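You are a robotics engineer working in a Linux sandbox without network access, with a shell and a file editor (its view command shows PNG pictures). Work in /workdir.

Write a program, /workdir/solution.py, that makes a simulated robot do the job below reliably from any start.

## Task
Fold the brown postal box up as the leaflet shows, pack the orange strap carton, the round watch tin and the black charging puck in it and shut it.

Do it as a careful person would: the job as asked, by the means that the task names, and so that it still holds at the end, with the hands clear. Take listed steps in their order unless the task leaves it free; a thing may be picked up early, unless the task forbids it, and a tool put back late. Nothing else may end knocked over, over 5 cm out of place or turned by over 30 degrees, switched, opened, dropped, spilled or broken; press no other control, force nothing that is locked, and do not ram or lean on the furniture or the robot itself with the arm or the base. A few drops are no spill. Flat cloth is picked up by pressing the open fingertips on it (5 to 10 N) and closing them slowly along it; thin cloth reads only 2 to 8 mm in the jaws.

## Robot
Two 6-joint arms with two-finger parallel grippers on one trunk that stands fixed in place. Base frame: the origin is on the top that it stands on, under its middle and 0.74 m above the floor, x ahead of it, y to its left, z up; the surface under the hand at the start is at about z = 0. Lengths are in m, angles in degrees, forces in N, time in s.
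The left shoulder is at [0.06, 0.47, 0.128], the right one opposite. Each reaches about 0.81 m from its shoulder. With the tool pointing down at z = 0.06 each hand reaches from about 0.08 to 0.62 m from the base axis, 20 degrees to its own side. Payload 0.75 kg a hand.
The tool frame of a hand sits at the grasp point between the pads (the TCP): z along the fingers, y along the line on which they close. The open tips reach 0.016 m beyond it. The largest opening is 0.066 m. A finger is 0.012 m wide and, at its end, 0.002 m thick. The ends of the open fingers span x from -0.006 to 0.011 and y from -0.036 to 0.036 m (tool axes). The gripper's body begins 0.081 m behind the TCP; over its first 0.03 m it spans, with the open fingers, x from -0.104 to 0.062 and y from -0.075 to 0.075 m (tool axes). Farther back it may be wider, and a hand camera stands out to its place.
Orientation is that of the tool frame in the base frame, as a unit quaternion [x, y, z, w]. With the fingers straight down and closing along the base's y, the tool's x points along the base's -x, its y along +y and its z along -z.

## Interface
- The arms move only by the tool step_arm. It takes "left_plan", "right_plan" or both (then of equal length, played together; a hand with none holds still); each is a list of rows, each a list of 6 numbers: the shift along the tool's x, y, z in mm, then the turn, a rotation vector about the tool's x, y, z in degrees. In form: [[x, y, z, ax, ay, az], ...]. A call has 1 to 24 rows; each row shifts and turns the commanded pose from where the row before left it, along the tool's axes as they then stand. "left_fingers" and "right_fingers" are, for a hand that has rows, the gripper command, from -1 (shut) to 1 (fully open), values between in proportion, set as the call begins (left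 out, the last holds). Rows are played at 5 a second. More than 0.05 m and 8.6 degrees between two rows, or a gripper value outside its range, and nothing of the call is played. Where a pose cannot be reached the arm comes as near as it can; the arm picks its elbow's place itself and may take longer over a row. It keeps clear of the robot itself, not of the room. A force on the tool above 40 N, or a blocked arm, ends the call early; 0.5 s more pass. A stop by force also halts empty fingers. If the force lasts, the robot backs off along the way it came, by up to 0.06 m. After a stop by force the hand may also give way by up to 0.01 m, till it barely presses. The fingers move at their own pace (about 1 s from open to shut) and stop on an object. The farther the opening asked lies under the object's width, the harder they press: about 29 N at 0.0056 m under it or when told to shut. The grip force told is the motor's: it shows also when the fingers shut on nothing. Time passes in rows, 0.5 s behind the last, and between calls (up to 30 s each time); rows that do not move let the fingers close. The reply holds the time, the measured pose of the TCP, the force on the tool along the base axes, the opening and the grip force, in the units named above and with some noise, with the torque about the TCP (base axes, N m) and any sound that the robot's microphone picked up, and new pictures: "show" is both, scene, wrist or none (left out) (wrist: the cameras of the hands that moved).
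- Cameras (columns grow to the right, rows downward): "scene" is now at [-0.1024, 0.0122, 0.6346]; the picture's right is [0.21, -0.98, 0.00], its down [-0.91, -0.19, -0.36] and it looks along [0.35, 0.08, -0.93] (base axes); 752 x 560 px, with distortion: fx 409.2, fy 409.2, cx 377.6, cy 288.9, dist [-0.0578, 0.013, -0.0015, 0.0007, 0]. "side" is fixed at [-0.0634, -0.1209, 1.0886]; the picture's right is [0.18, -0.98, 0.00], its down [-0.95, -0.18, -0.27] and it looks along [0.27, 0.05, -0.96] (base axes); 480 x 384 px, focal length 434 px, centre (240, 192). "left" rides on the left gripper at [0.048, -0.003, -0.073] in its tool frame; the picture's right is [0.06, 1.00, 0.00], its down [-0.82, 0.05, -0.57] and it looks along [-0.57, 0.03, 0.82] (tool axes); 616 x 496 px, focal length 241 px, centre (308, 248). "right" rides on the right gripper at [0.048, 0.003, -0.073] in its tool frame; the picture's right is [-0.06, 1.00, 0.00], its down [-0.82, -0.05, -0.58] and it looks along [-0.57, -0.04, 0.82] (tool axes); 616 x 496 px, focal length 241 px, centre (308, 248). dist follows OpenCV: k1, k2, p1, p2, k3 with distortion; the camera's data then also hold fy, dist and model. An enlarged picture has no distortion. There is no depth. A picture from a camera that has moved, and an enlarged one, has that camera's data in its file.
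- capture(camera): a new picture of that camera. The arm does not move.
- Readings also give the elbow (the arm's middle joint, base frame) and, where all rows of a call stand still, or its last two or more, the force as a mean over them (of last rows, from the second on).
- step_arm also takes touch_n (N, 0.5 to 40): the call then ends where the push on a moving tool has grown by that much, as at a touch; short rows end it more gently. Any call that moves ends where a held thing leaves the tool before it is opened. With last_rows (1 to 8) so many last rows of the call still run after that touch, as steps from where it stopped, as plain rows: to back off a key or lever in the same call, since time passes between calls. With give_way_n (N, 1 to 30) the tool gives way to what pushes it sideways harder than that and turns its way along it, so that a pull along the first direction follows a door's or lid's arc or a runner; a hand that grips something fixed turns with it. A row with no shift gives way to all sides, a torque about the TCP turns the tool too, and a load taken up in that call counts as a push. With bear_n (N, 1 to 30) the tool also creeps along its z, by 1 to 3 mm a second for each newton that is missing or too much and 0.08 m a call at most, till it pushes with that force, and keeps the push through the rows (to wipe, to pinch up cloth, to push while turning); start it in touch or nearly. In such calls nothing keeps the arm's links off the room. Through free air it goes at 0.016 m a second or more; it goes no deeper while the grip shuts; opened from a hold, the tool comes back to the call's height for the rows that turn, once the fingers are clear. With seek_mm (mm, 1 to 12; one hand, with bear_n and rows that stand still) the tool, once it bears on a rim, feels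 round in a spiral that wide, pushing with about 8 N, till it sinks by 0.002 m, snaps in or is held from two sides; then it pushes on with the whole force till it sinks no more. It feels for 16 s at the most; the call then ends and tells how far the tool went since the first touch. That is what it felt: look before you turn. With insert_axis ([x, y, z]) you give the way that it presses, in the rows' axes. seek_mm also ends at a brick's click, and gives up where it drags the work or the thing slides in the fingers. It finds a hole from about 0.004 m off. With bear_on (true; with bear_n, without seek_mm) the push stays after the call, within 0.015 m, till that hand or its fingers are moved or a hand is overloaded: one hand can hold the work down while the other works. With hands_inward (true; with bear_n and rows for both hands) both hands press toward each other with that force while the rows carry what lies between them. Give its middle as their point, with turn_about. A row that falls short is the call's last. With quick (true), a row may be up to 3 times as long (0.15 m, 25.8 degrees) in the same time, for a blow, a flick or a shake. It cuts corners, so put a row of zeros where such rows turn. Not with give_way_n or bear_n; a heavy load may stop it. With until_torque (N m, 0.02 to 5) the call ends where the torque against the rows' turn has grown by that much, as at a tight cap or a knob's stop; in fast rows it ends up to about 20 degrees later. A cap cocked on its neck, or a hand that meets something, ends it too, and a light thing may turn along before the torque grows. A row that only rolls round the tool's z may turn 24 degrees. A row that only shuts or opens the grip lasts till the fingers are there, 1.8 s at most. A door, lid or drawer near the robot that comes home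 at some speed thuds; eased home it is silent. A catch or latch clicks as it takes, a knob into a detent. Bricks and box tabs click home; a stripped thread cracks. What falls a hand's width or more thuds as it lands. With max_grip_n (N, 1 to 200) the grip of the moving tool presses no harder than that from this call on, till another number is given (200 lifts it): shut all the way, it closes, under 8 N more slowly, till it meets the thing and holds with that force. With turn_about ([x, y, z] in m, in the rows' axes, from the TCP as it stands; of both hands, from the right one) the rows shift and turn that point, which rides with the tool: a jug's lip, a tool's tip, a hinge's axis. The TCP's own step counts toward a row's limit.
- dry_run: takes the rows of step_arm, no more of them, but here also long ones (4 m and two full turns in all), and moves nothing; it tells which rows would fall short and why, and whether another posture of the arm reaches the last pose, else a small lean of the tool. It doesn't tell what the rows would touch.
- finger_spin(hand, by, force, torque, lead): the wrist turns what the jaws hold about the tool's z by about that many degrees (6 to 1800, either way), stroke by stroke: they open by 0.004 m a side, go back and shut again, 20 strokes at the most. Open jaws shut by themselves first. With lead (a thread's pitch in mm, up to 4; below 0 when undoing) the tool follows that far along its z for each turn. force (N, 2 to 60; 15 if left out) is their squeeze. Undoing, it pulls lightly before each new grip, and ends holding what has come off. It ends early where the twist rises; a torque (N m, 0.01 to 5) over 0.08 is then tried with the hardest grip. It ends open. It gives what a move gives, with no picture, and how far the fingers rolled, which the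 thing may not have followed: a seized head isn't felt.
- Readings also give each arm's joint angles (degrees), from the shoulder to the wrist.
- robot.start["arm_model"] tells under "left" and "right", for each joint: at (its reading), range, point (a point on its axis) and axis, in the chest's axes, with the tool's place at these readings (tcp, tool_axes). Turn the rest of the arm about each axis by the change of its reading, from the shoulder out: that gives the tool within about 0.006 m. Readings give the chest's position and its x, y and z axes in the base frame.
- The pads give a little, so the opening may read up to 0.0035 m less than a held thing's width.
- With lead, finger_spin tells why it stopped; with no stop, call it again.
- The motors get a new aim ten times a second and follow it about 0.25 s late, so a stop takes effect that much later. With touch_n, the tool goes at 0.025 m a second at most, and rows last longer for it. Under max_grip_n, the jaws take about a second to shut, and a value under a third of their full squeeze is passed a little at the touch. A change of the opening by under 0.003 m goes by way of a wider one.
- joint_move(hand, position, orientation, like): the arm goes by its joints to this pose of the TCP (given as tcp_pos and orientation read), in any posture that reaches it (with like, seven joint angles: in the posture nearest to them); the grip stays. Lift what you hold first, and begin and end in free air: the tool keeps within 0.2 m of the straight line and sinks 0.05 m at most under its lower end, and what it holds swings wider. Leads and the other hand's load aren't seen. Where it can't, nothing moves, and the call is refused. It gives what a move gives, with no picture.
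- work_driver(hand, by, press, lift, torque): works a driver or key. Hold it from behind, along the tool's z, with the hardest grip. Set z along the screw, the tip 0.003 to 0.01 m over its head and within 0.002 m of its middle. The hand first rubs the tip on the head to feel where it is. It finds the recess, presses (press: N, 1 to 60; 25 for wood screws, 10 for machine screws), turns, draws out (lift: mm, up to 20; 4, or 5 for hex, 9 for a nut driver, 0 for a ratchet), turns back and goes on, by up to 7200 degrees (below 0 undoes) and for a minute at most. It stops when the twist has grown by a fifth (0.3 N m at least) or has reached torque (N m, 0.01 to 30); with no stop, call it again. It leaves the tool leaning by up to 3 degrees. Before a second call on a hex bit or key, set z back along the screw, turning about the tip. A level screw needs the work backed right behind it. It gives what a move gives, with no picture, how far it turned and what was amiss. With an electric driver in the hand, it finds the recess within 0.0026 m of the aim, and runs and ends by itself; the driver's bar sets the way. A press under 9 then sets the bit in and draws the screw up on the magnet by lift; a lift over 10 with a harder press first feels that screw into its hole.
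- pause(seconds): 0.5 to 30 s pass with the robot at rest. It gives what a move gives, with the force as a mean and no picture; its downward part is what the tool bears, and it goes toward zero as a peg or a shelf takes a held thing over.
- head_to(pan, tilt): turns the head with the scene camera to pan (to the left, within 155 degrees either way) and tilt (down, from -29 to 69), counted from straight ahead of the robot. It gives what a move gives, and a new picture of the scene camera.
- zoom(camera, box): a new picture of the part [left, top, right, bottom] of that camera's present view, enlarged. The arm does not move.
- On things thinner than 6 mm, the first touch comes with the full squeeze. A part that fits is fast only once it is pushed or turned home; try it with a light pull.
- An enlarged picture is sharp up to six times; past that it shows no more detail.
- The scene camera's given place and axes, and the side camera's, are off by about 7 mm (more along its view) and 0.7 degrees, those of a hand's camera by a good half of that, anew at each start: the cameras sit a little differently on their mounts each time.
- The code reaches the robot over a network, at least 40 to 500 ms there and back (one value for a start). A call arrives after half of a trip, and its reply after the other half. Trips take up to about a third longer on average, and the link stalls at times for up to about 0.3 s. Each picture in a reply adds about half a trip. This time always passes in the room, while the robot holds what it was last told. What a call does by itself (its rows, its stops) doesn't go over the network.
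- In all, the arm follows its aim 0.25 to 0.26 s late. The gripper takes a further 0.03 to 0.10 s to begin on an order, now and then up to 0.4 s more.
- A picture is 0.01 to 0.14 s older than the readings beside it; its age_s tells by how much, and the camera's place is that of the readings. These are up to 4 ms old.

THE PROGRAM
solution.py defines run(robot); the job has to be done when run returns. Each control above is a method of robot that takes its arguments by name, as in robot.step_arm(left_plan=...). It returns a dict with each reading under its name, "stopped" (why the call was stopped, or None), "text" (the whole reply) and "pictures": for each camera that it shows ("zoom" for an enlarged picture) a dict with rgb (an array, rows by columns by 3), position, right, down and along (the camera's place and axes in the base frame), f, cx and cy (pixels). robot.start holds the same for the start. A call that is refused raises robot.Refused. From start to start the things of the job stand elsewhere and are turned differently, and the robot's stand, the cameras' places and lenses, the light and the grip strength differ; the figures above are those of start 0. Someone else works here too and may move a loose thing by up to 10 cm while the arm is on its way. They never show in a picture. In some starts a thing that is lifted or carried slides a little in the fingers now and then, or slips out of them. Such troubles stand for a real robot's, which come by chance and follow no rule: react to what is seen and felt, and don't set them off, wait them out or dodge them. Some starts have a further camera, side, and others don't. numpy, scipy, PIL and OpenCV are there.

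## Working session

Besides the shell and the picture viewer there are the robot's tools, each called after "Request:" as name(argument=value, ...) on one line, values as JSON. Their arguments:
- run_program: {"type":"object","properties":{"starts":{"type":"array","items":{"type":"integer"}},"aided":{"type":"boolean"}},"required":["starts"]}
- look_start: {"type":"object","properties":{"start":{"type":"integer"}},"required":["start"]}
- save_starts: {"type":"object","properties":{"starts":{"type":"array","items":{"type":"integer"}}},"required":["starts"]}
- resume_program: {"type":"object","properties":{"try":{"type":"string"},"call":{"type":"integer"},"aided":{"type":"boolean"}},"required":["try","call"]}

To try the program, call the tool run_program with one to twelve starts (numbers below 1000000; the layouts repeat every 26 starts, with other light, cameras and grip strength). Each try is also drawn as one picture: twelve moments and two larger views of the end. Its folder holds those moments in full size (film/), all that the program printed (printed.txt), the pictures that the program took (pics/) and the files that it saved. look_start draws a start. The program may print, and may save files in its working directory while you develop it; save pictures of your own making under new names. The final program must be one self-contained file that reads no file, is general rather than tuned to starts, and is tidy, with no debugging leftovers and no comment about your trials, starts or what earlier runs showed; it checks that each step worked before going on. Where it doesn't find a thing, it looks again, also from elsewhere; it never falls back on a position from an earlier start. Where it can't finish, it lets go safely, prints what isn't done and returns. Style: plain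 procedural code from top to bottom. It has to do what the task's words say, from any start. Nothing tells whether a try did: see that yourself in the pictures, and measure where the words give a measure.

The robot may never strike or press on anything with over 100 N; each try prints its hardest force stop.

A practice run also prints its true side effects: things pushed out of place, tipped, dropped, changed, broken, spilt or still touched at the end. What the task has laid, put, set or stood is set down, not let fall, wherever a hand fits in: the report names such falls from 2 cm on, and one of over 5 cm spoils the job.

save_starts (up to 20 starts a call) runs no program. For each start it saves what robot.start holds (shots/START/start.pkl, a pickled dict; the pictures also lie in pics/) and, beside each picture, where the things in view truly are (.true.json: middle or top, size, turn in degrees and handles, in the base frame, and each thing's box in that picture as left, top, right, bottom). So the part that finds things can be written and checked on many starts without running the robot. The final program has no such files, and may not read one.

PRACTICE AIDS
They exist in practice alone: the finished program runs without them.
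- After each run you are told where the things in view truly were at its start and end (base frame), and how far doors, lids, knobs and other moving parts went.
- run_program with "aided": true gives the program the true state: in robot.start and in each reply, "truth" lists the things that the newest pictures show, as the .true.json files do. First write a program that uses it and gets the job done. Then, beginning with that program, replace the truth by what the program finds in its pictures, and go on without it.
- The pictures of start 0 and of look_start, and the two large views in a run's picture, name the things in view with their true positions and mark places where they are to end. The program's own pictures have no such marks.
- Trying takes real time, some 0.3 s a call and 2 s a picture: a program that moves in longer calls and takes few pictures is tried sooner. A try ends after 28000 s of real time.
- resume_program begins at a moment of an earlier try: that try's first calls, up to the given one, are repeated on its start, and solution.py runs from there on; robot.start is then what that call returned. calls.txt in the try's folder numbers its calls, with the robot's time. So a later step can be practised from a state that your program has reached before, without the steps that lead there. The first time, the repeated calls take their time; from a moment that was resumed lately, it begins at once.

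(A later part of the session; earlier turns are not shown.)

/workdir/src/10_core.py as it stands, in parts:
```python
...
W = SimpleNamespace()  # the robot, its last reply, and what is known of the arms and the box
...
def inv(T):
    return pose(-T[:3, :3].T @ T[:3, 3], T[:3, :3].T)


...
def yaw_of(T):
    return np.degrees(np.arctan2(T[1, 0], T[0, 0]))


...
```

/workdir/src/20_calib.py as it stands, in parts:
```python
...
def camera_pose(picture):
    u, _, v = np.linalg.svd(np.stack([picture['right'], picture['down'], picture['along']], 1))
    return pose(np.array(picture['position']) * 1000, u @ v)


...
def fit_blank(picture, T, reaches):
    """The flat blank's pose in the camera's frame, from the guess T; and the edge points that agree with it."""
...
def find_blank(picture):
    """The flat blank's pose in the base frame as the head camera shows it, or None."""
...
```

```bash
cd /workdir && cat src/10_core.py
```

```text
"""Fold a postal box with two arms, pack three goods in it and shut it.

Lengths are in mm and angles in degrees. The box frame has its origin under the middle of the
floor panel, X across the box, Y from the double front wall to the lid's hinge, and Z up.
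"""
from types import SimpleNamespace

import cv2
import numpy as np
from scipy.ndimage import gaussian_filter, map_coordinates
from scipy.optimize import least_squares
from scipy.spatial.transform import Rotation

HANDS = ('left', 'right')
X, Y, Z = np.eye(3)
W = SimpleNamespace()  # the robot, its last reply, and what is known of the arms and the box


class Failed(Exception):
    """A step of the job could not be done."""


# ---------------------------------------------------------------- geometry

def unit(v):
    return np.asarray(v, float) / np.linalg.norm(v)


def cos_sin(angle):
    return np.cos(np.radians(angle)), np.sin(np.radians(angle))


def Rx(angle):
    c, s = cos_sin(angle)
    return np.array([[1, 0, 0], [0, c, -s], [0, s, c]])


def Ry(angle):
    c, s = cos_sin(angle)
    return np.array([[c, 0, s], [0, 1, 0], [-s, 0, c]])


def Rz(angle):
    c, s = cos_sin(angle)
    return np.array([[c, -s, 0], [s, c, 0], [0, 0, 1]])


def rotvec(R):
    return np.degrees(Rotation.from_matrix(R).as_rotvec())


def turn(vector):
    return cv2.Rodrigues(np.radians(np.asarray(vector, float)))[0]


def pose(p, R=np.eye(3)):
    T = np.eye(4)
    T[:3, :3], T[:3, 3] = R, p
    return T


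def inv(T):
    return pose(-T[:3, :3].T @ T[:3, 3], T[:3, :3].T)


def apply(T, p):
    return np.asarray(p, float) @ T[:3, :3].T + T[:3, 3]


def twist(x):
    return pose(x[:3], turn(x[3:6]))


def flat_pose(x, y, yaw):
    return pose([x, y, 0], Rz(yaw))


def yaw_of(T):
    return np.degrees(np.arctan2(T[1, 0], T[0, 0]))


def wrap(angle):
    return (angle + 180) % 360 - 180


# ---------------------------------------------------------------- the arms' model

UPPER_ARM, ELBOW_OFFSET, FOREARM, HAND = 300, 59.55, 300, 199.7
STIFFNESS = np.array([100, 330, 280, 40, 90, 20.])   # N m per radian
SAG = np.array([0, .16, .17, .5, .4, 0])             # degrees per N m of weight
FRICTION = np.array([.28, .1, .44, .18, .14, .3])    # degrees that a moving joint trails by
LOAD_FRICTION = np.array([0, .095, 0, 0, 0, 0])      # more of that per N m of weight
TIP = np.array([3.5, 0, 16])                         # middle of the fingers' ends, tool frame
OPEN = 66


def chain(hand, q):
    """The tool's pose, and a point on each joint's axis and its direction."""
    shoulder = W.shoulder[hand]
    R1 = Rz(q[0])
    R2 = R1 @ Ry(q[1])
    R3 = R2 @ Ry(q[2])
    R4 = R3 @ Rz(q[3])
    R5 = R4 @ Ry(q[4])
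    R6 = R5 @ Rz(q[5])
    elbow = shoulder + R2 @ [ELBOW_OFFSET, 0, UPPER_ARM]
    wrist = elbow + R3[:, 2] * FOREARM
    points = np.array([shoulder, shoulder, elbow, wrist, wrist, wrist])
    axes = np.array([R1[:, 2], R1[:, 1], R1[:, 1], R3[:, 2], R4[:, 1], R5[:, 2]])
    return pose(wrist + R6[:, 2] * HAND, R6), points, axes


def forward(hand, q):
    return chain(hand, q)[0]


def inverse(hand, T, near):
    """The joint angles for a pose of the tool, in the posture nearest to the given angles."""
    w = T[:3, 3] - T[:3, 2] * HAND - W.shoulder[hand]
    upper, bend = np.hypot(UPPER_ARM, ELBOW_OFFSET), np.arctan2(ELBOW_OFFSET, UPPER_ARM)
    elbow = np.arccos(np.clip((w @ w - upper ** 2 - FOREARM ** 2) / (2 * upper * FOREARM), -1, 1))
    lift = np.arctan2(np.hypot(*w[:2]), w[2]) - np.arctan2(FOREARM * np.sin(elbow), upper + FOREARM * np.cos(elbow))
    arm = np.degrees([np.arctan2(w[1], w[0]), lift - bend, elbow + bend])
    M = (Rz(arm[0]) @ Ry(arm[1] + arm[2])).T @ T[:3, :3]
    options = [np.r_[arm, np.degrees([np.arctan2(s * M[1, 2], s * M[0, 2]), s * np.arccos(np.clip(M[2, 2], -1, 1)),
                                      np.arctan2(s * M[2, 1], -s * M[2, 0])])] for s in (1, -1)]
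    return min(options, key=lambda q: abs(q - near).sum())


def weight_torques(T, points, axes):
    masses = [(1, points[1] + .7 * (points[2] - points[1]), .79), (2, points[2] + .35 * (points[3] - points[2]), .32),
              (3, points[2] + .84 * (points[3] - points[2]), .41), (4, apply(T, [0, 0, -153]), .12),
              (5, apply(T, [-12, 0, -95]), .6)]
    torques = np.zeros(6)
    for joint, centre, mass in masses:
        torques[:joint + 1] -= np.cross(axes[:joint + 1], centre - points[:joint + 1])[:, 2] * 9.81 * mass / 1000
    return torques


def read_pose(reply, hand):
    return pose(np.array(reply[hand + '_tcp_pos']) * 1000, Rotation.from_quat(reply[hand + '_orientation']).as_matrix())


def read_joints(reply, hand):
    a, s = reply[hand + '_joint angles'], -1 if hand == 'left' else 1
    return inverse(hand, read_pose(reply, hand), np.array([s * a[0], a[1], a[3], s * a[4], a[5], s * a[6]]))


def true_pose(hand):
    """Where the tool is in the base frame, with the calibrated joint offsets."""
    return forward(hand, read_joints(W.reply, hand) + W.arm[hand].offset)


def opening(hand):
    return W.reply[hand + '_width'] * 1000


# ---------------------------------------------------------------- moving

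def aim(azimuth, tilt, roll=0):
    """Fingers down, then tilted toward the azimuth; with no roll the hand's camera hangs underneath."""
    return Rz(azimuth) @ Ry(180 - tilt) @ Rz(roll)


def at(p, R, point=TIP, force=(0, 0, 0), frame=None):
    """A waypoint: the tool's point at p, pushing with the force; all in the box frame or the given one."""
    frame = W.box if frame is None else frame
    point = np.array(point, float)
    return SimpleNamespace(T=frame @ pose(np.array(p, float) - R @ point, R), point=point,
                           force=frame[:3, :3] @ np.array(force, float))


def shifted(hand, shift):
    """The hand's present waypoint, shifted along the base's axes and without its push."""
    goal = W.arm[hand].goal
    return SimpleNamespace(T=pose(goal.T[:3, 3] + shift, goal.T[:3, :3]), point=goal.point, force=np.zeros(3))


def between(a, b, t):
    R = a.T[:3, :3] @ turn(t * rotvec(a.T[:3, :3].T @ b.T[:3, :3]))
    p = apply(a.T, b.point) * (1 - t) + apply(b.T, b.point) * t
    return SimpleNamespace(T=pose(p - R @ b.point, R), point=b.point, force=a.force * (1 - t) + b.force * t)


def next_row(hand, goal):
    """The row that takes the tool to the goal: the command leads by the joints' sag, friction and spring."""
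    arm = W.arm[hand]
    q = inverse(hand, goal.T, arm.q + arm.offset) - arm.offset
    arm.way = np.clip(arm.way + (q - arm.q) / .1, -1, 1)
    arm.q, arm.goal = q, goal
    T, points, axes = chain(hand, q)
    weight = weight_torques(T, points, axes)
    push = np.cross(axes, apply(T, goal.point) - points) @ goal.force / 1000
    lead = arm.bias - SAG * weight + (FRICTION + LOAD_FRICTION * abs(weight)) * arm.way + np.degrees(push / STIFFNESS)
    command = forward(hand, q + lead)
    change = inv(arm.command) @ command
    arm.command = command
    row = np.r_[change[:3, 3], rotvec(change[:3, :3])]
    parts = int(max(np.linalg.norm(row[:3]) / 48, np.linalg.norm(row[3:]) / 8.4)) + 1
    return row, parts


def split_row(row, parts):
    step = turn(row[3:] / parts)
    return [[float(v) for v in np.r_[np.linalg.matrix_power(step.T, k) @ row[:3], row[3:]] / parts] for k in range(parts)]


def go(paths, speed=20, spin=6, grip=None, wait=0):
    """Take each hand through its waypoints, all together, at most speed mm and spin degrees a row."""
    rows = {hand: [] for hand in paths}
    for i in range(max(map(len, paths.values()))):
        legs = {hand: (W.arm[hand].goal, path[min(i, len(path) - 1)]) for hand, path in paths.items()}
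        count = int(np.ceil(max(max(np.linalg.norm(apply(a.T, b.point) - apply(b.T, b.point)) / speed,
                                    np.linalg.norm(rotvec(a.T[:3, :3].T @ b.T[:3, :3])) / spin,
                                    np.linalg.norm(a.force - b.force) / 3, 1) for a, b in legs.values())))
        for k in range(1, count + 1):
            steps = {hand: next_row(hand, between(a, b, k / count)) for hand, (a, b) in legs.items()}
            parts = max(parts for _, parts in steps.values())
            for hand, (row, _) in steps.items():
                rows[hand] += split_row(row, parts)
    play({hand: plan + [[0.] * 6] * wait for hand, plan in rows.items()}, grip)


def play(rows, grip=None):
    fingers = {hand + '_fingers': float(2 * width / OPEN - 1) for hand, width in (grip or {}).items()}
    for i in range(0, max(map(len, rows.values())), 24):
        W.reply = W.robot.step_arm(**{hand + '_plan': plan[i:i + 24] for hand, plan in rows.items()}, **fingers)
        if W.reply['stopped']:
            raise Failed('the arm was stopped: ' + W.reply['stopped'])


def set_grip(hand, width):
    rows = 1 + int(abs(width - opening(hand)) / 15)
    play({hand: [[0.] * 6] * rows}, {hand: width})


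def miss(hand):
    """How far the tool's point is from its waypoint, along the box's axes."""
    goal = W.arm[hand].goal
    return W.box[:3, :3].T @ (apply(true_pose(hand), goal.point) - apply(goal.T, goal.point))


def learn(*hands):
    """After a move through free air: take part of what each joint is short by into its lead."""
    for hand in hands:
        arm = W.arm[hand]
        arm.bias = np.clip(arm.bias + .5 * (arm.q - read_joints(W.reply, hand)) * (abs(arm.way) > .99), -.6, .6)


def take_up(hand, command):
    """Begin anew from a known command."""
    arm = W.arm[hand]
    arm.command, arm.q, arm.way = command, read_joints(W.reply, hand), np.zeros(6)
    arm.goal = SimpleNamespace(T=true_pose(hand), point=TIP, force=np.zeros(3))


def resync(hand, T):
    """A short move by the joints in free air, after which the commanded pose is known exactly."""
    W.reply = W.robot.joint_move(hand=hand, position=(T[:3, 3] / 1000).tolist(),
                                 orientation=Rotation.from_matrix(T[:3, :3]).as_quat().tolist())
    take_up(hand, T)


def home(hand):
    side = 1 if hand == 'left' else -1
    return at([230, 400 * side, 230], aim(-45 * side, 0), frame=np.eye(4))


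def wake(robot):
    """Read the arms' data, and take both hands up and out of the head camera's way."""
    W.robot, W.reply, W.arm, W.shoulder = robot, robot.start, {}, {}
    for hand in HANDS:
        W.shoulder[hand] = (np.array(robot.start['arm_model'][hand]['point'][1]) + robot.start['chest position']) * 1000
        W.arm[hand] = SimpleNamespace(offset=np.zeros(6), bias=np.zeros(6), mount=None)
        take_up(hand, read_pose(robot.start, hand))
    back = {hand: min(0, 230 - W.arm[hand].goal.T[0, 3]) for hand in HANDS}
    go({hand: [shifted(hand, [back[hand], 0, 20]), home(hand)] for hand in HANDS}, speed=30)
    for hand in HANDS:
        resync(hand, home(hand).T)
```

```bash
cd /workdir && cat src/20_calib.py && cat dev/hooks.py dev/load.py build.py exp.py && cat runs/008_start0/printed.txt && ls runs/008_start0 runs/008_start0/pics
```

```text
# ---------------------------------------------------------------- cameras

def camera_pose(picture):
    u, _, v = np.linalg.svd(np.stack([picture['right'], picture['down'], picture['along']], 1))
    return pose(np.array(picture['position']) * 1000, u @ v)


def pixels(picture, points):
    """Pixels of points that are given in the camera's frame."""
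    depth = np.maximum(points[..., 2], 1)
    x, y = points[..., 0] / depth, points[..., 1] / depth
    if picture.get('dist') is not None:
        k1, k2, p1, p2, k3 = picture['dist']
        r = np.minimum(x * x + y * y, 3)
        gain = 1 + r * (k1 + r * (k2 + r * k3))
        x, y = x * gain + 2 * p1 * x * y + p2 * (r + 2 * x * x), y * gain + p1 * (r + 2 * y * y) + 2 * p2 * x * y
    return np.stack([picture['cx'] + picture['f'] * x, picture['cy'] + picture['f'] * y], -1)


def sample(image, uv):
    return map_coordinates(image, [uv[..., 1], uv[..., 0]], order=1, mode='nearest')


def in_view(picture, points, margin=5):
    uv, (height, width) = pixels(picture, points), picture['rgb'].shape[:2]
    return (points[..., 2] > 25) & (uv.min(-1) > margin) & (uv[..., 0] < width - margin) & (uv[..., 1] < height - margin)


def edge_normals(picture, T, points, along, outward):
    """Pixels of points on edges, and there the edges' outward normals in the picture."""
    uv = pixels(picture, apply(T, points))
    tangent = pixels(picture, apply(T, points + along * .5)) - uv
    normal = tangent[:, ::-1] * [1, -1] / (np.linalg.norm(tangent, axis=1)[:, None] + 1e-9)
    return uv, normal * np.sign((normal * (pixels(picture, apply(T, points + outward * .5)) - uv)).sum(1))[:, None]


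def strongest(steps, slope, allowed, least):
    """For each row of slopes the place of its best peak, and whether there is one."""
    score = slope * allowed * np.exp(-.5 * (steps / steps[-1] / 1.2) ** 2)
    i, k = np.arange(len(score)), np.clip(score.argmax(1), 1, len(steps) - 2)
    before, peak, after = slope[i, k - 1], slope[i, k], slope[i, k + 1]
    place = steps[k] + .25 * (before - after) / np.minimum(before - 2 * peak + after, -1e-6)
    return place, (score[i, k] > least) & (peak >= before) & (peak >= after)


def top_view(picture, camera, xs, ys, height):
    """The picture laid onto the level plane at that height; rows run along x, columns along y."""
    grid = np.stack([*np.meshgrid(xs, ys, indexing='ij'), np.full((len(xs), len(ys)), height)], -1)
    uv = pixels(picture, apply(inv(camera), grid)).astype(np.float32)
    return cv2.remap(picture['rgb'], uv[..., 0], uv[..., 1], cv2.INTER_LINEAR).astype(np.float32)


# ---------------------------------------------------------------- the flat blank, and calibration on it

HALF_OUTLINE = [
    [(0, -172.3), (30.2, -172.3), (31.7, -175.3), (64, -175.3), (65.5, -172.3), (80.6, -172.3), (84, -126.5), (84, -119.7)],
    [(89.7, -127.9), (122.6, -127.9), (132.6, -108.2), (132.6, -68.3)], [(134.3, -68.3), (134.3, 68.3)],
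    [(132.5, 68.3), (132.5, 104.4), (122.5, 124), (89.7, 124)],
    [(88, 128.3), (93, 131.5), (100, 138), (108, 147.5), (115, 158), (121.6, 170.2), (121.6, 230.1), (82, 244.6),
     (82, 252.6), (77, 252.6), (65.1, 291.6), (0, 291.6)]]
SLOT = [(29.3, -67.1), (29.3, -62.4), (66, -62.4), (66, -67.1), (29.3, -67.1)]
FINGER_EDGES = [(8.7, 16), (-1.6, 16), (-6.7, -14)]  # x, z round the end of a finger's inner face
THICK = 3


def points_along(line, gap):
    """Points on a polyline, away from its corners, and its direction at each."""
    points, along = [], []
    for a, b in zip(np.array(line, float), np.array(line[1:], float)):
        length = np.linalg.norm(b - a)
        count = int(max(1, (length - 3) // gap)) if length >= 7 else 0
        points += [a + (b - a) / length * (1.5 + (k + .5) / count * (length - 3)) for k in range(count)]
        along += [(b - a) / length] * count
    return np.array(points), np.array(along)


def fit_blank(picture, T, reaches):
    """The flat blank's pose in the camera's frame, from the guess T; and the edge points that agree with it."""
    points, along = map(np.vstack, zip(*[points_along(line, 4) for line in HALF_OUTLINE + [SLOT]]))
    points = np.c_[np.vstack([points, points * [-1, 1]]), np.full(2 * len(points), THICK)]
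    along = np.c_[np.vstack([along, along * [1, -1]]), np.zeros(len(points))]
    rgb = picture['rgb'].astype(float)
    warmth, light = gaussian_filter(rgb[..., 0] - rgb[..., 2], .6), rgb.mean(2)
    for reach in reaches:
        uv, normal = edge_normals(picture, T, points, along, np.cross(along, Z))
        seen = in_view(picture, apply(T, points))
        if seen.sum() < 30:
            return T, 0, 0
        steps = np.arange(-reach - 5, reach + 5.1, .5)
        lines = uv[:, None] + normal[:, None] * steps[:, None]
        warm, bright = sample(warmth, lines), sample(light, lines)
        card = max(np.percentile(warm[seen], 80), 1)
        on_card = warm[:, 4:-16] > .6 * card
        no_finger = bright[:, 20:] > .4 * np.percentile(bright[seen], 70)
        place, found = strongest(steps[10:-10], warm[:, 8:-12] - warm[:, 12:-8], on_card & no_finger, .2 * card)
        found &= seen
        hits = (uv + normal * place[:, None])[found]

        def misfit(x):
            across = ((pixels(picture, apply(twist(x) @ T, points[found])) - hits) * normal[found]).sum(1)
            return np.r_[across, x[:3] * .004 * reach, x[3:] * .01 * reach]
        fit = least_squares(misfit, np.zeros(6), loss='cauchy', f_scale=max(.4, reach / 6))
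        T = twist(fit.x) @ T
    return T, int((abs(fit.fun[:-6]) < .7).sum()), int(found.sum())


def find_blank(picture):
    """The flat blank's pose in the base frame as the head camera shows it, or None."""
    cell, camera = 4, camera_pose(picture)
    xs, ys = np.arange(-250, 700, cell), np.arange(-560, 560, cell)
    view = top_view(picture, camera, xs, ys, THICK)
    warmth = np.clip((view[..., 0] - view[..., 2]) / (view.sum(2) + 40), 0, .2)
    half = np.vstack(HALF_OUTLINE)
    outline = np.c_[np.vstack([half, half[::-1] * [-1, 1]]), np.zeros(2 * len(half))]
    best = (-np.inf, None)
    for yaw in range(0, 360, 3):
        shape = np.zeros((161, 161), np.uint8)
        cv2.fillPoly(shape, [np.round((outline @ Rz(yaw).T)[:, 1::-1] / cell + 80).astype(np.int32)], 1)
        rim = cv2.dilate(shape, np.ones((9, 9))) - shape
        score = cv2.matchTemplate(warmth, (shape / shape.sum() - rim / rim.sum()).astype(np.float32), cv2.TM_CCORR)
        i, j = np.unravel_index(score.argmax(), score.shape)
        best = max(best, (score[i, j], flat_pose(xs[i + 80], ys[j + 80], yaw)), key=lambda b: b[0])
    seen, agree, _ = fit_blank(picture, inv(camera) @ best[1], (10, 6, 3, 3))
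    if agree < 150:
        return None
    middle = camera @ seen
    ray = apply(middle, [0, 0, THICK]) - camera[:3, 3]
    x, y, _ = camera[:3, 3] + ray * (THICK - camera[2, 3]) / ray[2]
    return flat_pose(x, y, yaw_of(middle))


def fit_mount(pictures, mount):
    """Where a hand's camera sits on its tool, from the open fingers' edges in its pictures."""
    line, along = points_along(FINGER_EDGES, 1.5)
    points = np.array([[x, s * OPEN / 2, z] for s in (-1, 1) for x, z in line])
    along = np.array([[x, 0, z] for s in (-1, 1) for x, z in along])
    inward = np.array([[0, -s, 0] for s in (-1, 1) for _ in line])
    picture, light = pictures[0], gaussian_filter(np.mean([p['rgb'].mean(2) for p in pictures], 0), .6)
    shift = np.zeros(6)
    for reach in (30, 15, 8, 4, 3):
        uv, normal = edge_normals(picture, inv(mount @ twist(shift)), points, along, inward)
        steps = np.arange(-reach - 5, reach + 5.1, .5)
        bright = sample(light, uv[:, None] + normal[:, None] * steps[:, None])
        dark = bright[:, 4:-16] < .5 * np.percentile(bright, 90)
        place, found = strongest(steps[10:-10], bright[:, 12:-8] - bright[:, 8:-12], dark, 12)
        hits = (uv + normal * place[:, None])[found]

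        def misfit(x):
            across = ((pixels(picture, apply(inv(mount @ twist(x)), points[found])) - hits) * normal[found]).sum(1)
            return np.r_[across, x[:3] * .02, x[3:] * 1.5]
        shift = least_squares(misfit, shift, loss='soft_l1', f_scale=.4).x
    return mount @ twist(shift)


def fit_arms(views, box):
    """The joints' offsets, the cameras' turn about the fingertips and the blank's pose that explain the views."""
    def mount(hand, x):
        return pose(TIP) @ twist(np.r_[x[6:9], x[9:12]]) @ pose(-TIP) @ W.arm[hand].mount

    def misfit(x):
        errors, own = [], {hand: x[3 + 12 * i:15 + 12 * i] for i, hand in enumerate(HANDS)}
        for hand, q, seen in views:
            by_joints = forward(hand, q + own[hand][:6])
            by_camera = box @ flat_pose(*x[:3]) @ inv(seen) @ inv(mount(hand, own[hand]))
            errors.append(np.r_[apply(by_joints, TIP) - apply(by_camera, TIP),
                                4 * rotvec(by_joints[:3, :3] @ by_camera[:3, :3].T)])
        prior = [1, 1, 1, .3, .3, .3, 3, 3, 3, 2, 2, 2]
        return np.r_[np.ravel(errors), x[:3] * [.1, .1, 1], x[3:] * np.tile(prior, 2)]
    fit = least_squares(misfit, np.zeros(27), loss='soft_l1', f_scale=1)
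    for i, hand in enumerate(HANDS):
        own = fit.x[3 + 12 * i:15 + 12 * i]
        W.arm[hand].offset, W.arm[hand].mount = own[:6], mount(hand, own)
        W.arm[hand].goal.T = forward(hand, W.arm[hand].q + own[:6])
    return box @ flat_pose(*fit.x[:3]), np.sqrt(np.mean(fit.fun[:-27] ** 2))


def look_for_blank():
    """Find the flat blank with the head camera, turning the head if need be; leaves the head looking ahead."""
    for pan in (0, 0, 25, -25):
        W.reply = W.robot.head_to(pan=pan, tilt=68)
        box = find_blank(W.reply['pictures']['scene'])
        if box is not None:
            if pan:
                W.reply = W.robot.head_to(pan=0, tilt=68)
            return box
    raise Failed('the flat box was not found')


def calibrate():
    """Both hands look at the flat blank from several poses; that fixes the arms' and the cameras' errors."""
    looks = [(190, 120, 150, 60, 10, 0), (150, 110, 100, 100, 25, 45), (200, 100, 80, 75, 40, 0),
             (210, 120, 100, 60, 25, -45), (170, 130, 120, 110, 5, -30), (180, 90, 70, 85, 20, 10)]
    for _ in range(3):
        W.box = look_for_blank()
        middle = apply(W.box, [0, 40, 0])[1]
        views, pictures = [], {hand: [] for hand in HANDS}
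        for x, y, z, azimuth, tilt, roll in looks:
            go({hand: [at([x, middle + s * y, z], aim(-s * azimuth, tilt, s * roll), frame=np.eye(4))]
                for hand, s in zip(HANDS, (1, -1))}, speed=30, spin=7, grip={hand: OPEN for hand in HANDS}, wait=1)
            learn(*HANDS)
            for hand in HANDS:
                picture = W.robot.capture(camera=hand)['pictures'][hand]
                pictures[hand].append(picture)
                W.arm[hand].mount = inv(read_pose(W.reply, hand)) @ camera_pose(picture)
                guess = inv(true_pose(hand) @ W.arm[hand].mount) @ W.box
                seen, agree, found = fit_blank(picture, guess, (40, 30, 20, 12, 6, 3, 3))
                if agree > max(70, .8 * found):
                    views.append((hand, read_joints(W.reply, hand), seen))
        go({hand: [shifted(hand, [0, 0, 50]), home(hand)] for hand in HANDS}, speed=35, spin=7)
        for hand in HANDS:
            W.arm[hand].mount = fit_mount(pictures[hand], W.arm[hand].mount)
        picture = W.robot.capture(camera='scene')['pictures']['scene']
        seen, agree, _ = fit_blank(picture, inv(camera_pose(picture)) @ W.box, (6, 3, 3))
        moved = np.linalg.norm((camera_pose(picture) @ seen)[:2, 3] - W.box[:2, 3])
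        if min(sum(view[0] == hand for view in views) for hand in HANDS) < 4 or agree < 150 or moved > 5:
            continue
        W.box, error = fit_arms(views, W.box)
        if error < 1.2:
            W.scene, W.head = picture, W.box @ inv(seen)
            return
    raise Failed('the arms could not be calibrated on the flat box')


# ======== dev hooks
import pickle, time, base64, zlib, traceback
np.set_printoptions(precision=1, suppress=True, linewidth=190)
DEV=SimpleNamespace(n=0,pics=[],log=[],shots=[])
class Proxy:
    def __init__(s,r): s._r=r
    def __getattr__(s,k):
        v=getattr(s._r,k)
        if k in ('start','Refused'): return v
        def f(**kw):
            DEV.n+=1; r=v(**kw)
            if 'text' in r and any(w in r['text'] for w in ('click','thud','crack','sound')): print('   SOUND',[l for l in r['text'].split('\n') if any(w in l for w in ('click','thud','crack','sound'))])
            return r
        return f
SHORT={'left side':'L','right side':'R','left front ear':'Lf','right front ear':'Rf','left back ear':'Lb','right back ear':'Rb','front wall':'F','wall top':'T','inner wall':'I','back wall':'B','lid':'lid','lid flap':'flap','left lid wing':'Lw','right lid wing':'Rw'}
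def truth(r,setB=False):
    if 'truth' not in r: return ''
    t={x['name']:x for x in r['truth']}; b=t.get('brown postal box'); s=''
    if b:
        B=flat_pose(b['centre'][0]*1000,b['centre'][1]*1000,b['yaw']); D=inv(W.box)@B
        if setB: W.box=B
        s='dbox %.0f,%.0f,%.0f%s '%(D[0,3],D[1,3],yaw_of(D),' TILT %s z%s'%(b['tilt'],b['centre'][2]) if b['tilt'] else '')
    return s+' '.join('%s=%.0f'%(v,t['brown postal box '+k]['now']) for k,v in SHORT.items() if 'brown postal box '+k in t and abs(t['brown postal box '+k]['now'])>.9)
def keep(im,tag):
    im=im[:,:,::-1].copy(); cv2.putText(im,tag,(10,30),0,1,(0,0,255),2); DEV.pics.append(im)
def peek(tag='',c=(0,0,20),w=110,setB=False,show=True):
    u,v=pixels(W.scene,apply(inv(W.head)@W.box,c)); w=w*W.scene['f']/400
    z=W.robot.zoom(camera='scene',box=[int(u-w),int(v-w*.75),int(u+w),int(v+w*.75)])
    print('   #',tag,truth(z,setB))
    DEV.shots.append(dict(tag=tag,p=z['pictures']['zoom'],cam=W.head,truth=z.get('truth'),box=W.box,reply={k:v for k,v in W.reply.items() if k!='pictures'},tools={h:true_pose(h) for h in HANDS}))
    if show: keep(z['pictures']['zoom']['rgb'],tag)
    return z
def hpeek(h,tag='',box=None):
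    z=W.robot.zoom(camera=h,box=box) if box else W.robot.capture(camera=h)
    p=z['pictures']['zoom' if box else h]; print('   #',tag,truth(z)); keep(p['rgb'],tag)
    DEV.shots.append(dict(tag=tag,p=p,cam=true_pose(h)@W.arm[h].mount,truth=z.get('truth'),box=W.box,tools={h:true_pose(h) for h in HANDS},reply={k:v for k,v in W.reply.items() if k!='pictures'}))
def tell(h,tag=''):
    g=W.arm[h].goal; T=true_pose(h)
    print(tag,h[0],W.reply['time'],'want',apply(inv(W.box)@g.T,g.point),'miss',miss(h),W.box[:3,:3].T@rotvec(T[:3,:3]@g.T[:3,:3].T),'F',W.box[:3,:3].T@W.reply[h+'_wrist_force'],'w %.1f'%opening(h))
def sheet(name='sheet.jpg',cols=3,w=520):
    a=[cv2.resize(x,(w,w*3//4),interpolation=cv2.INTER_AREA) for x in DEV.pics]
    while len(a)%cols: a.append(a[0]*0)
    if a: cv2.imwrite(name,np.vstack([np.hstack(a[i:i+cols]) for i in range(0,len(a),cols)]))
def mark(name):
    W.reply=W.robot.pause(seconds=.5)
    d={k:v for k,v in vars(W).items() if k not in ('robot','reply')}
    if 'scene' in d: d['scene']=dict(d['scene'],rgb=np.zeros_like(d['scene']['rgb']))
    pickle.dump((DEV.n,d),open(f'state_{name}.pkl','wb')); print('== mark',name,'call',DEV.n,'t',W.reply['time'])
def dev_run(robot,main):
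    try:
        robot=Proxy(robot)
        if STATE:
            DEV.n,d=pickle.loads(zlib.decompress(base64.b64decode(STATE))); vars(W).update(d); W.robot=robot; W.reply=robot.start
        main(robot)
    except Exception: print(traceback.format_exc()[-900:])
    finally:
        sheet(); pickle.dump(DEV.shots,open('shots.pkl','wb'))
        print('.\n'*0)
import glob,sys,pickle
for f in sorted(glob.glob('/workdir/src/*.py')): exec(compile(open(f).read(),f,'exec'))
exec(open('/workdir/dev/hooks.py').read())
W.shoulder={'left':np.array([60,470,128.]),'right':np.array([60,-470,128.])}
"""build.py exp.py [state.pkl]  -> solution.py (dev);  build.py final -> clean"""
import sys,glob,base64,zlib,pickle
src=''.join(open(f).read() for f in sorted(glob.glob('src/*.py')))
if sys.argv[1]=='final': out=src.rstrip()+'\n'
else:
    st=''
    if len(sys.argv)>2:
        raw=open(sys.argv[2],'rb').read(); st=base64.b64encode(zlib.compress(raw)).decode(); print('resume call',pickle.loads(raw)[0])
    out=src+open('dev/hooks.py').read()+f'\nSTATE={st!r}\n'+open(sys.argv[1]).read()+'\ndef run(robot): dev_run(robot,main)\n'
compile(out,'s','exec'); open('solution.py','w').write(out)
def main(robot):
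    wake(robot)
    global fit_arms
    f=fit_arms
    def fit_arms(v,b):
        r=f(v,b); print('views',len(v),'err',r[1]); return r
    calibrate()
    for h in HANDS: print(h,W.arm[h].offset.round(2).tolist(),W.arm[h].mount[:3,3],W.arm[h].bias.round(2).tolist())
    print(W.box[:2,3],yaw_of(W.box))
    mark('cal')
Traceback (most recent call last):
  File "solution.py", line 558, in dev_run
    main(robot)
    ~~~~^^^^^^^
  File "solution.py", line 571, in main
    calibrate()
    ~~~~~~~~~^^
  File "solution.py", line 502, in calibrate
    raise Failed('the arms could not be calibrated on the flat box')
<run_path>.Failed: the arms could not be calibrated on the flat box


runs/008_start0:
calls.txt
film
film.png
pics
printed.txt
shots.pkl
solution.py

runs/008_start0/pics:
000_left.json
000_left.png
000_right.json
000_right.png
000_scene.json
000_scene.png
000_side.json
000_side.png
005_scene.json
005_scene.png
007_left.json
007_left.png
008_right.json
008_right.png
011_left.json
011_left.png
012_right.json
012_right.png
014_left.json
014_left.png
015_right.json
015_right.png
018_left.json
018_left.png
019_right.json
019_right.png
021_left.json
021_left.png
022_right.json
022_right.png
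025_left.json
025_left.png
026_right.json
026_right.png
028_scene.json
028_scene.png
029_scene.json
029_scene.png
031_left.json
031_left.png
032_right.json
032_right.png
035_left.json
035_left.png
036_right.json
036_right.png
038_left.json
038_left.png
039_right.json
039_right.png
042_left.json
042_left.png
043_right.json
043_right.png
045_left.json
045_left.png
046_right.json
046_right.png
049_left.json
049_left.png
050_right.json
050_right.png
052_scene.json
052_scene.png
053_scene.json
053_scene.png
055_left.json
055_left.png
056_right.json
056_right.png
059_left.json
059_left.png
060_right.json
060_right.png
062_left.json
062_left.png
063_right.json
063_right.png
066_left.json
066_left.png
067_right.json
067_right.png
069_left.json
069_left.png
070_right.json
070_right.png
073_left.json
073_left.png
074_right.json
074_right.png
076_scene.json
076_scene.png
```

```bash
cd /workdir && cat runs/008_start0/calls.txt | cut -c1-150 | head -32; cat runs/008_start0/pics/007_left.json
```

```text
1 3.4 s step_arm
2 4.2 s joint_move
3 5.0 s joint_move
4 6.2 s head_to
5 10.0 s step_arm
6 10.1 s capture
7 10.3 s capture
8 13.8 s step_arm
9 13.9 s capture
10 14.2 s capture
11 17.1 s step_arm
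12 17.1 s capture
13 17.4 s capture
14 20.1 s step_arm
15 20.2 s capture
16 20.4 s capture
17 23.3 s step_arm
18 23.4 s capture
19 23.6 s capture
20 25.4 s step_arm
21 25.5 s capture
22 25.7 s capture
23 29.2 s step_arm
24 29.4 s capture
25 30.6 s head_to
26 34.4 s step_arm
27 34.5 s capture
28 34.7 s capture
29 38.2 s step_arm
30 38.3 s capture
31 38.5 s capture
32 41.5 s step_arm
{"position": [0.1568, 0.0927, 0.2276], "right": [0.8349, 0.5504, -0.0068], "down": [0.3924, -0.5864, 0.7087], "along": [0.3861, -0.5943, -0.7055], "f": 241.4, "cx": 308.0, "cy": 248.0, "age_s": 0.09}# notes (dev)
```

View /workdir/runs/008_start0/film.png

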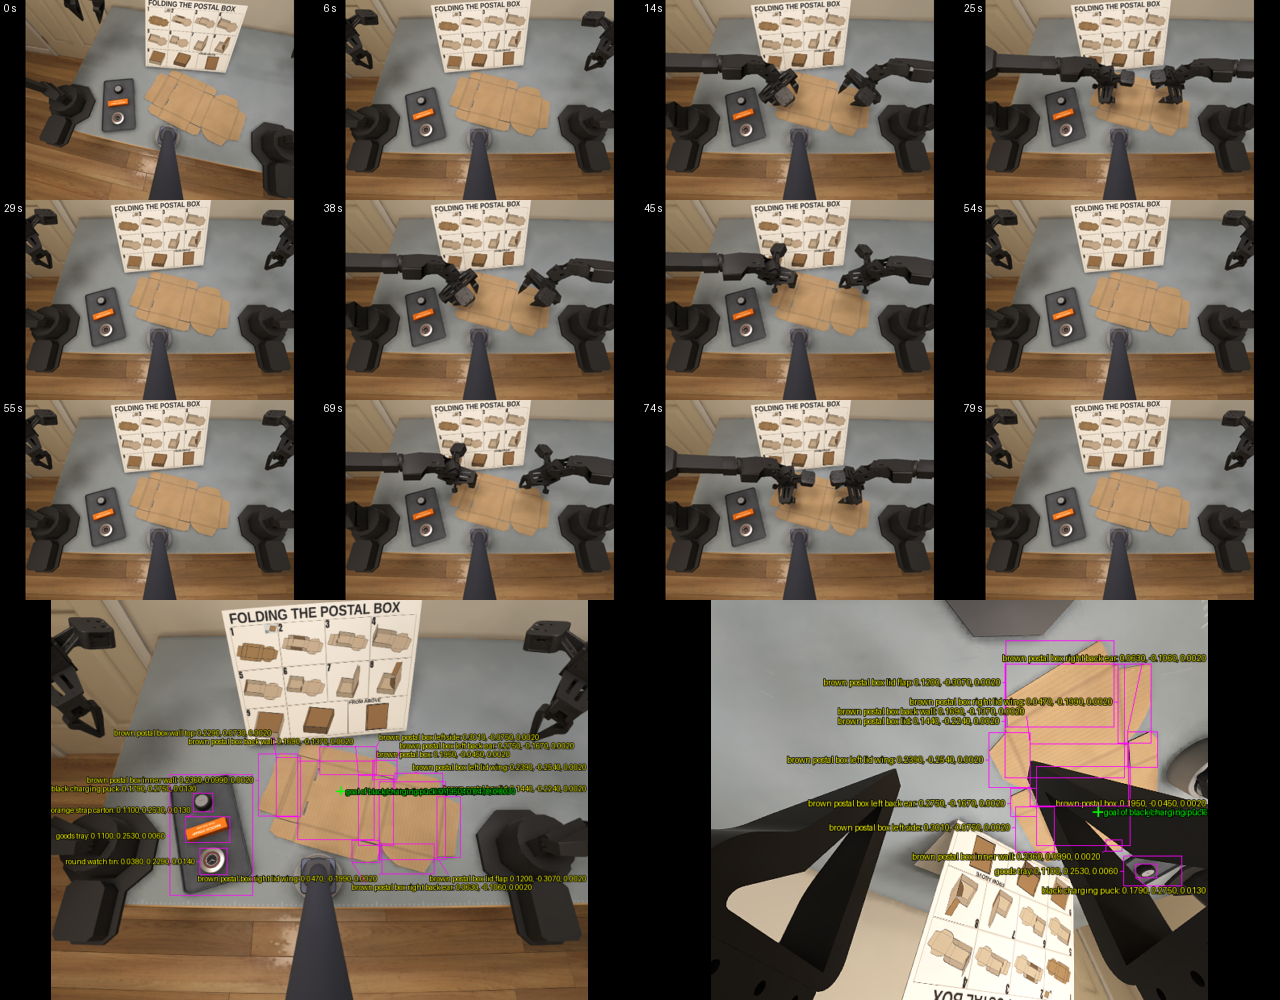

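```bash
cd /workdir && cat > dev/t_cal.py <<'EOF'
exec(open('dev/load.py').read())
import json
from PIL import Image
def ld(p):
    d=json.load(open(p+'.json')); d['rgb']=np.array(Image.open(p+'.png').convert('RGB')); return d
D='runs/008_start0/pics/'
p=ld(D+'005_scene'); box=find_blank(p); print(box[:2,3],yaw_of(box))
for n in sorted(glob.glob(D+'0[012]*.png')):
    n=n[:-4]
    if '000' in n or '005' in n: continue
    p=ld(n)
    if 'scene' in n:
        seen,a,f=fit_blank(p,inv(camera_pose(p))@box,(6,3,3)); print(n,a,f,(camera_pose(p)@seen)[:3,3])
    else:
        seen,a,f=fit_blank(p,inv(camera_pose(p))@box,(40,30,20,12,6,3,3)); print(n,a,f,(camera_pose(p)@seen)[:3,3])
EOF
python3 dev/t_cal.py
```

```text
[178.3 -37.6] 163.97329202818617
runs/008_start0/pics/007_left 209 213 [181.7 -56.6  10.1]
runs/008_start0/pics/008_right 180 192 [204.2 -45.4  -3.9]
runs/008_start0/pics/011_left 158 167 [191.6 -45.5   9.6]
runs/008_start0/pics/012_right 133 140 [196.8 -49.3  -5.2]
runs/008_start0/pics/014_left 183 188 [189.4 -45.9  10.5]
runs/008_start0/pics/015_right 148 151 [192.8 -44.6  -4.5]
runs/008_start0/pics/018_left 131 133 [185.9 -55.1  13. ]
runs/008_start0/pics/019_right 146 153 [199.2 -44.7  -2.9]
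runs/008_start0/pics/021_left 214 218 [183.5 -54.9  10.3]
runs/008_start0/pics/022_right 165 178 [202.6 -46.8  -4. ]
runs/008_start0/pics/025_left 169 176 [186.3 -48.4   9.9]
runs/008_start0/pics/026_right 138 141 [196.  -45.1  -4.1]
runs/008_start0/pics/028_scene 310 316 [183.6 -38.4 -12.1]
runs/008_start0/pics/029_scene 305 309 [183.6 -38.4 -12.1]
```

```bash
cd /workdir && python3 - <<'EOF'
s=open('src/20_calib.py').read()
s=s.replace('''    if agree < 150:
        return None
    middle = camera @ seen
''','''    return on_table(camera, seen) if agree >= 150 else None


def on_table(camera, seen):
    """A pose seen by the camera, moved along the line of sight onto the table."""
    middle = camera @ seen
''')
s=s.replace("moved = np.linalg.norm((camera_pose(picture) @ seen)[:2, 3] - W.box[:2, 3])","moved = np.linalg.norm(on_table(camera_pose(picture), seen) - W.box)")
open('src/20_calib.py','w').write(s)
EOF
python3 build.py exp.py
```

```text
(no output)
```

Request:
run_program(starts=[0], aided=true)

```text
start 0: the program ran to its end; ended at 31 s after 25 calls; force stops 0; side effects: none; picture: runs/009_start0/film.png
truly, at the start (base frame, m): brown postal box middle [0.195, -0.045, 0.002], turned 164.0 degrees; orange strap carton middle [0.11, 0.253, 0.013], turned 111.0 degrees; brown postal box inside top [0.195, -0.047, 0.003], turned 164.0 degrees; round watch tin middle [0.038, 0.229, 0.014], turned 108.0 degrees; black charging puck middle [0.179, 0.275, 0.013], turned 108.0 degrees; brown postal box left lid wing middle [0.239, -0.254, 0.002], turned to 0.0 degrees (shut 90.0, open 0.0); goods tray middle [0.11, 0.253, 0.006], turned 108.0 degrees; brown postal box lid flap middle [0.12, -0.307, 0.002], turned to 0.0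 degrees (shut 90.0, open 0.0); brown postal box left back ear middle [0.275, -0.167, 0.002], turned to 0.0 degrees (shut 90.0, open 0.0); brown postal box inner wall middle [0.236, 0.099, 0.002], turned to 0.0 degrees (shut 90.0, open 0.0); brown postal box lid middle [0.144, -0.224, 0.002], turned to 0.0 degrees (shut 90.0, open 0.0); brown postal box wall top middle [0.229, 0.073, 0.002], turned to -0.0 degrees (shut 90.0, open 0.0); brown postal box front wall middle [0.221, 0.047, 0.002], turned to -0.0 degrees (shut 90.0, open 0.0); brown postal box left front ear middle [0.328, 0.018, 0.002], turned to -0.0 degrees (shut 90.0, open 0.0); brown postal box right front ear middle [0.116, 0.079, 0.002], turned to -0.0 degrees (shut 90.0, open 0.0); postal box leaflet middle [0.464, -0.016, 0.133], turned -83.0 degrees
truly, at the end (base frame, m): brown postal box middle [0.195, -0.045, 0.002], turned 164.0 degrees; orange strap carton middle [0.11, 0.253, 0.013], turned 111.0 degrees; brown postal box inside top [0.195, -0.047, 0.003], turned 164.0 degrees; round watch tin middle [0.038, 0.229, 0.014], turned 108.0 degrees; black charging puck middle [0.179, 0.275, 0.013], turned 108.0 degrees; brown postal box left lid wing middle [0.239, -0.254, 0.002], turned to 0.0 degrees (shut 90.0, open 0.0); brown postal box lid flap middle [0.12, -0.307, 0.002], turned to 0.0 degrees (shut 90.0, open 0.0); goods tray middle [0.11, 0.253, 0.006], turned 108.0 degrees; brown postal box lid middle [0.144, -0.224, 0.002], turned to 0.0 degrees (shut 90.0, open 0.0); brown postal box left back ear middle [0.275, -0.167, 0.002], turned to 0.0 degrees (shut 90.0, open 0.0); brown postal box back wall middle [0.169, -0.137, 0.002], turned to -0.0 degrees (shut 90.0, open 0.0);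 brown postal box right lid wing middle [0.047, -0.199, 0.002], turned to 0.0 degrees (shut 90.0, open 0.0); brown postal box inner wall middle [0.236, 0.099, 0.002], turned to 0.0 degrees (shut 90.0, open 0.0); brown postal box left side middle [0.301, -0.075, 0.002], turned to 0.0 degrees (shut 90.0, open 0.0); brown postal box wall top middle [0.229, 0.073, 0.002], turned to -0.0 degrees (shut 90.0, open 0.0); brown postal box right back ear middle [0.063, -0.106, 0.002], turned to 0.0 degrees (shut 90.0, open 0.0)
truly, parts that move: brown postal box left lid wing turns from 90 (shut) to 0 (open) degrees: 0 at the start, 0 to 0 on the way, 0 at the end; brown postal box lid flap turns from 90 (shut) to 0 (open) degrees: 0 at the start, 0 to 0 on the way, 0 at the end; brown postal box left back ear turns from 90 (shut) to 0 (open) degrees: 0 at the start, 0 to 0 on the way, 0 at the end; brown postal box inner wall turns from 90 (shut) to 0 (open) degrees: 0 at the start, 0 to 0 on the way, 0 at the end; brown postal box lid turns from 90 (shut) to 0 (open) degrees: 0 at the start, 0 to 0 on the way, 0 at the end; brown postal box wall top turns from 90 (shut) to 0 (open) degrees: -0 at the start, -0 to -0 on the way, -0 at the end; brown postal box front wall turns from 90 (shut) to 0 (open) degrees: -0 at the start, -0 to -0 on the way, -0 at the end; brown postal box left front ear turns from 90 (shut) to 0 (open) degrees: -0 at the start, -0 to -0 on the way, -0 at the end
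views 12 err 0.3098784259002773
left [-0.4, -0.11, -0.02, 1.05, 2.01, -1.11] [ 47.2   1.7 -65.8] [0.09, 0.08, -0.12, -0.0, -0.02, 0.09]
right [0.24, -0.4, 0.09, 1.97, 0.17, -1.71] [ 49.2   0.6 -72. ] [0.36, 0.14, -0.11, 0.04, -0.01, 0.14]
[189.4 -43. ] 164.39993280576036
== mark cal call 25 t 31.4
```

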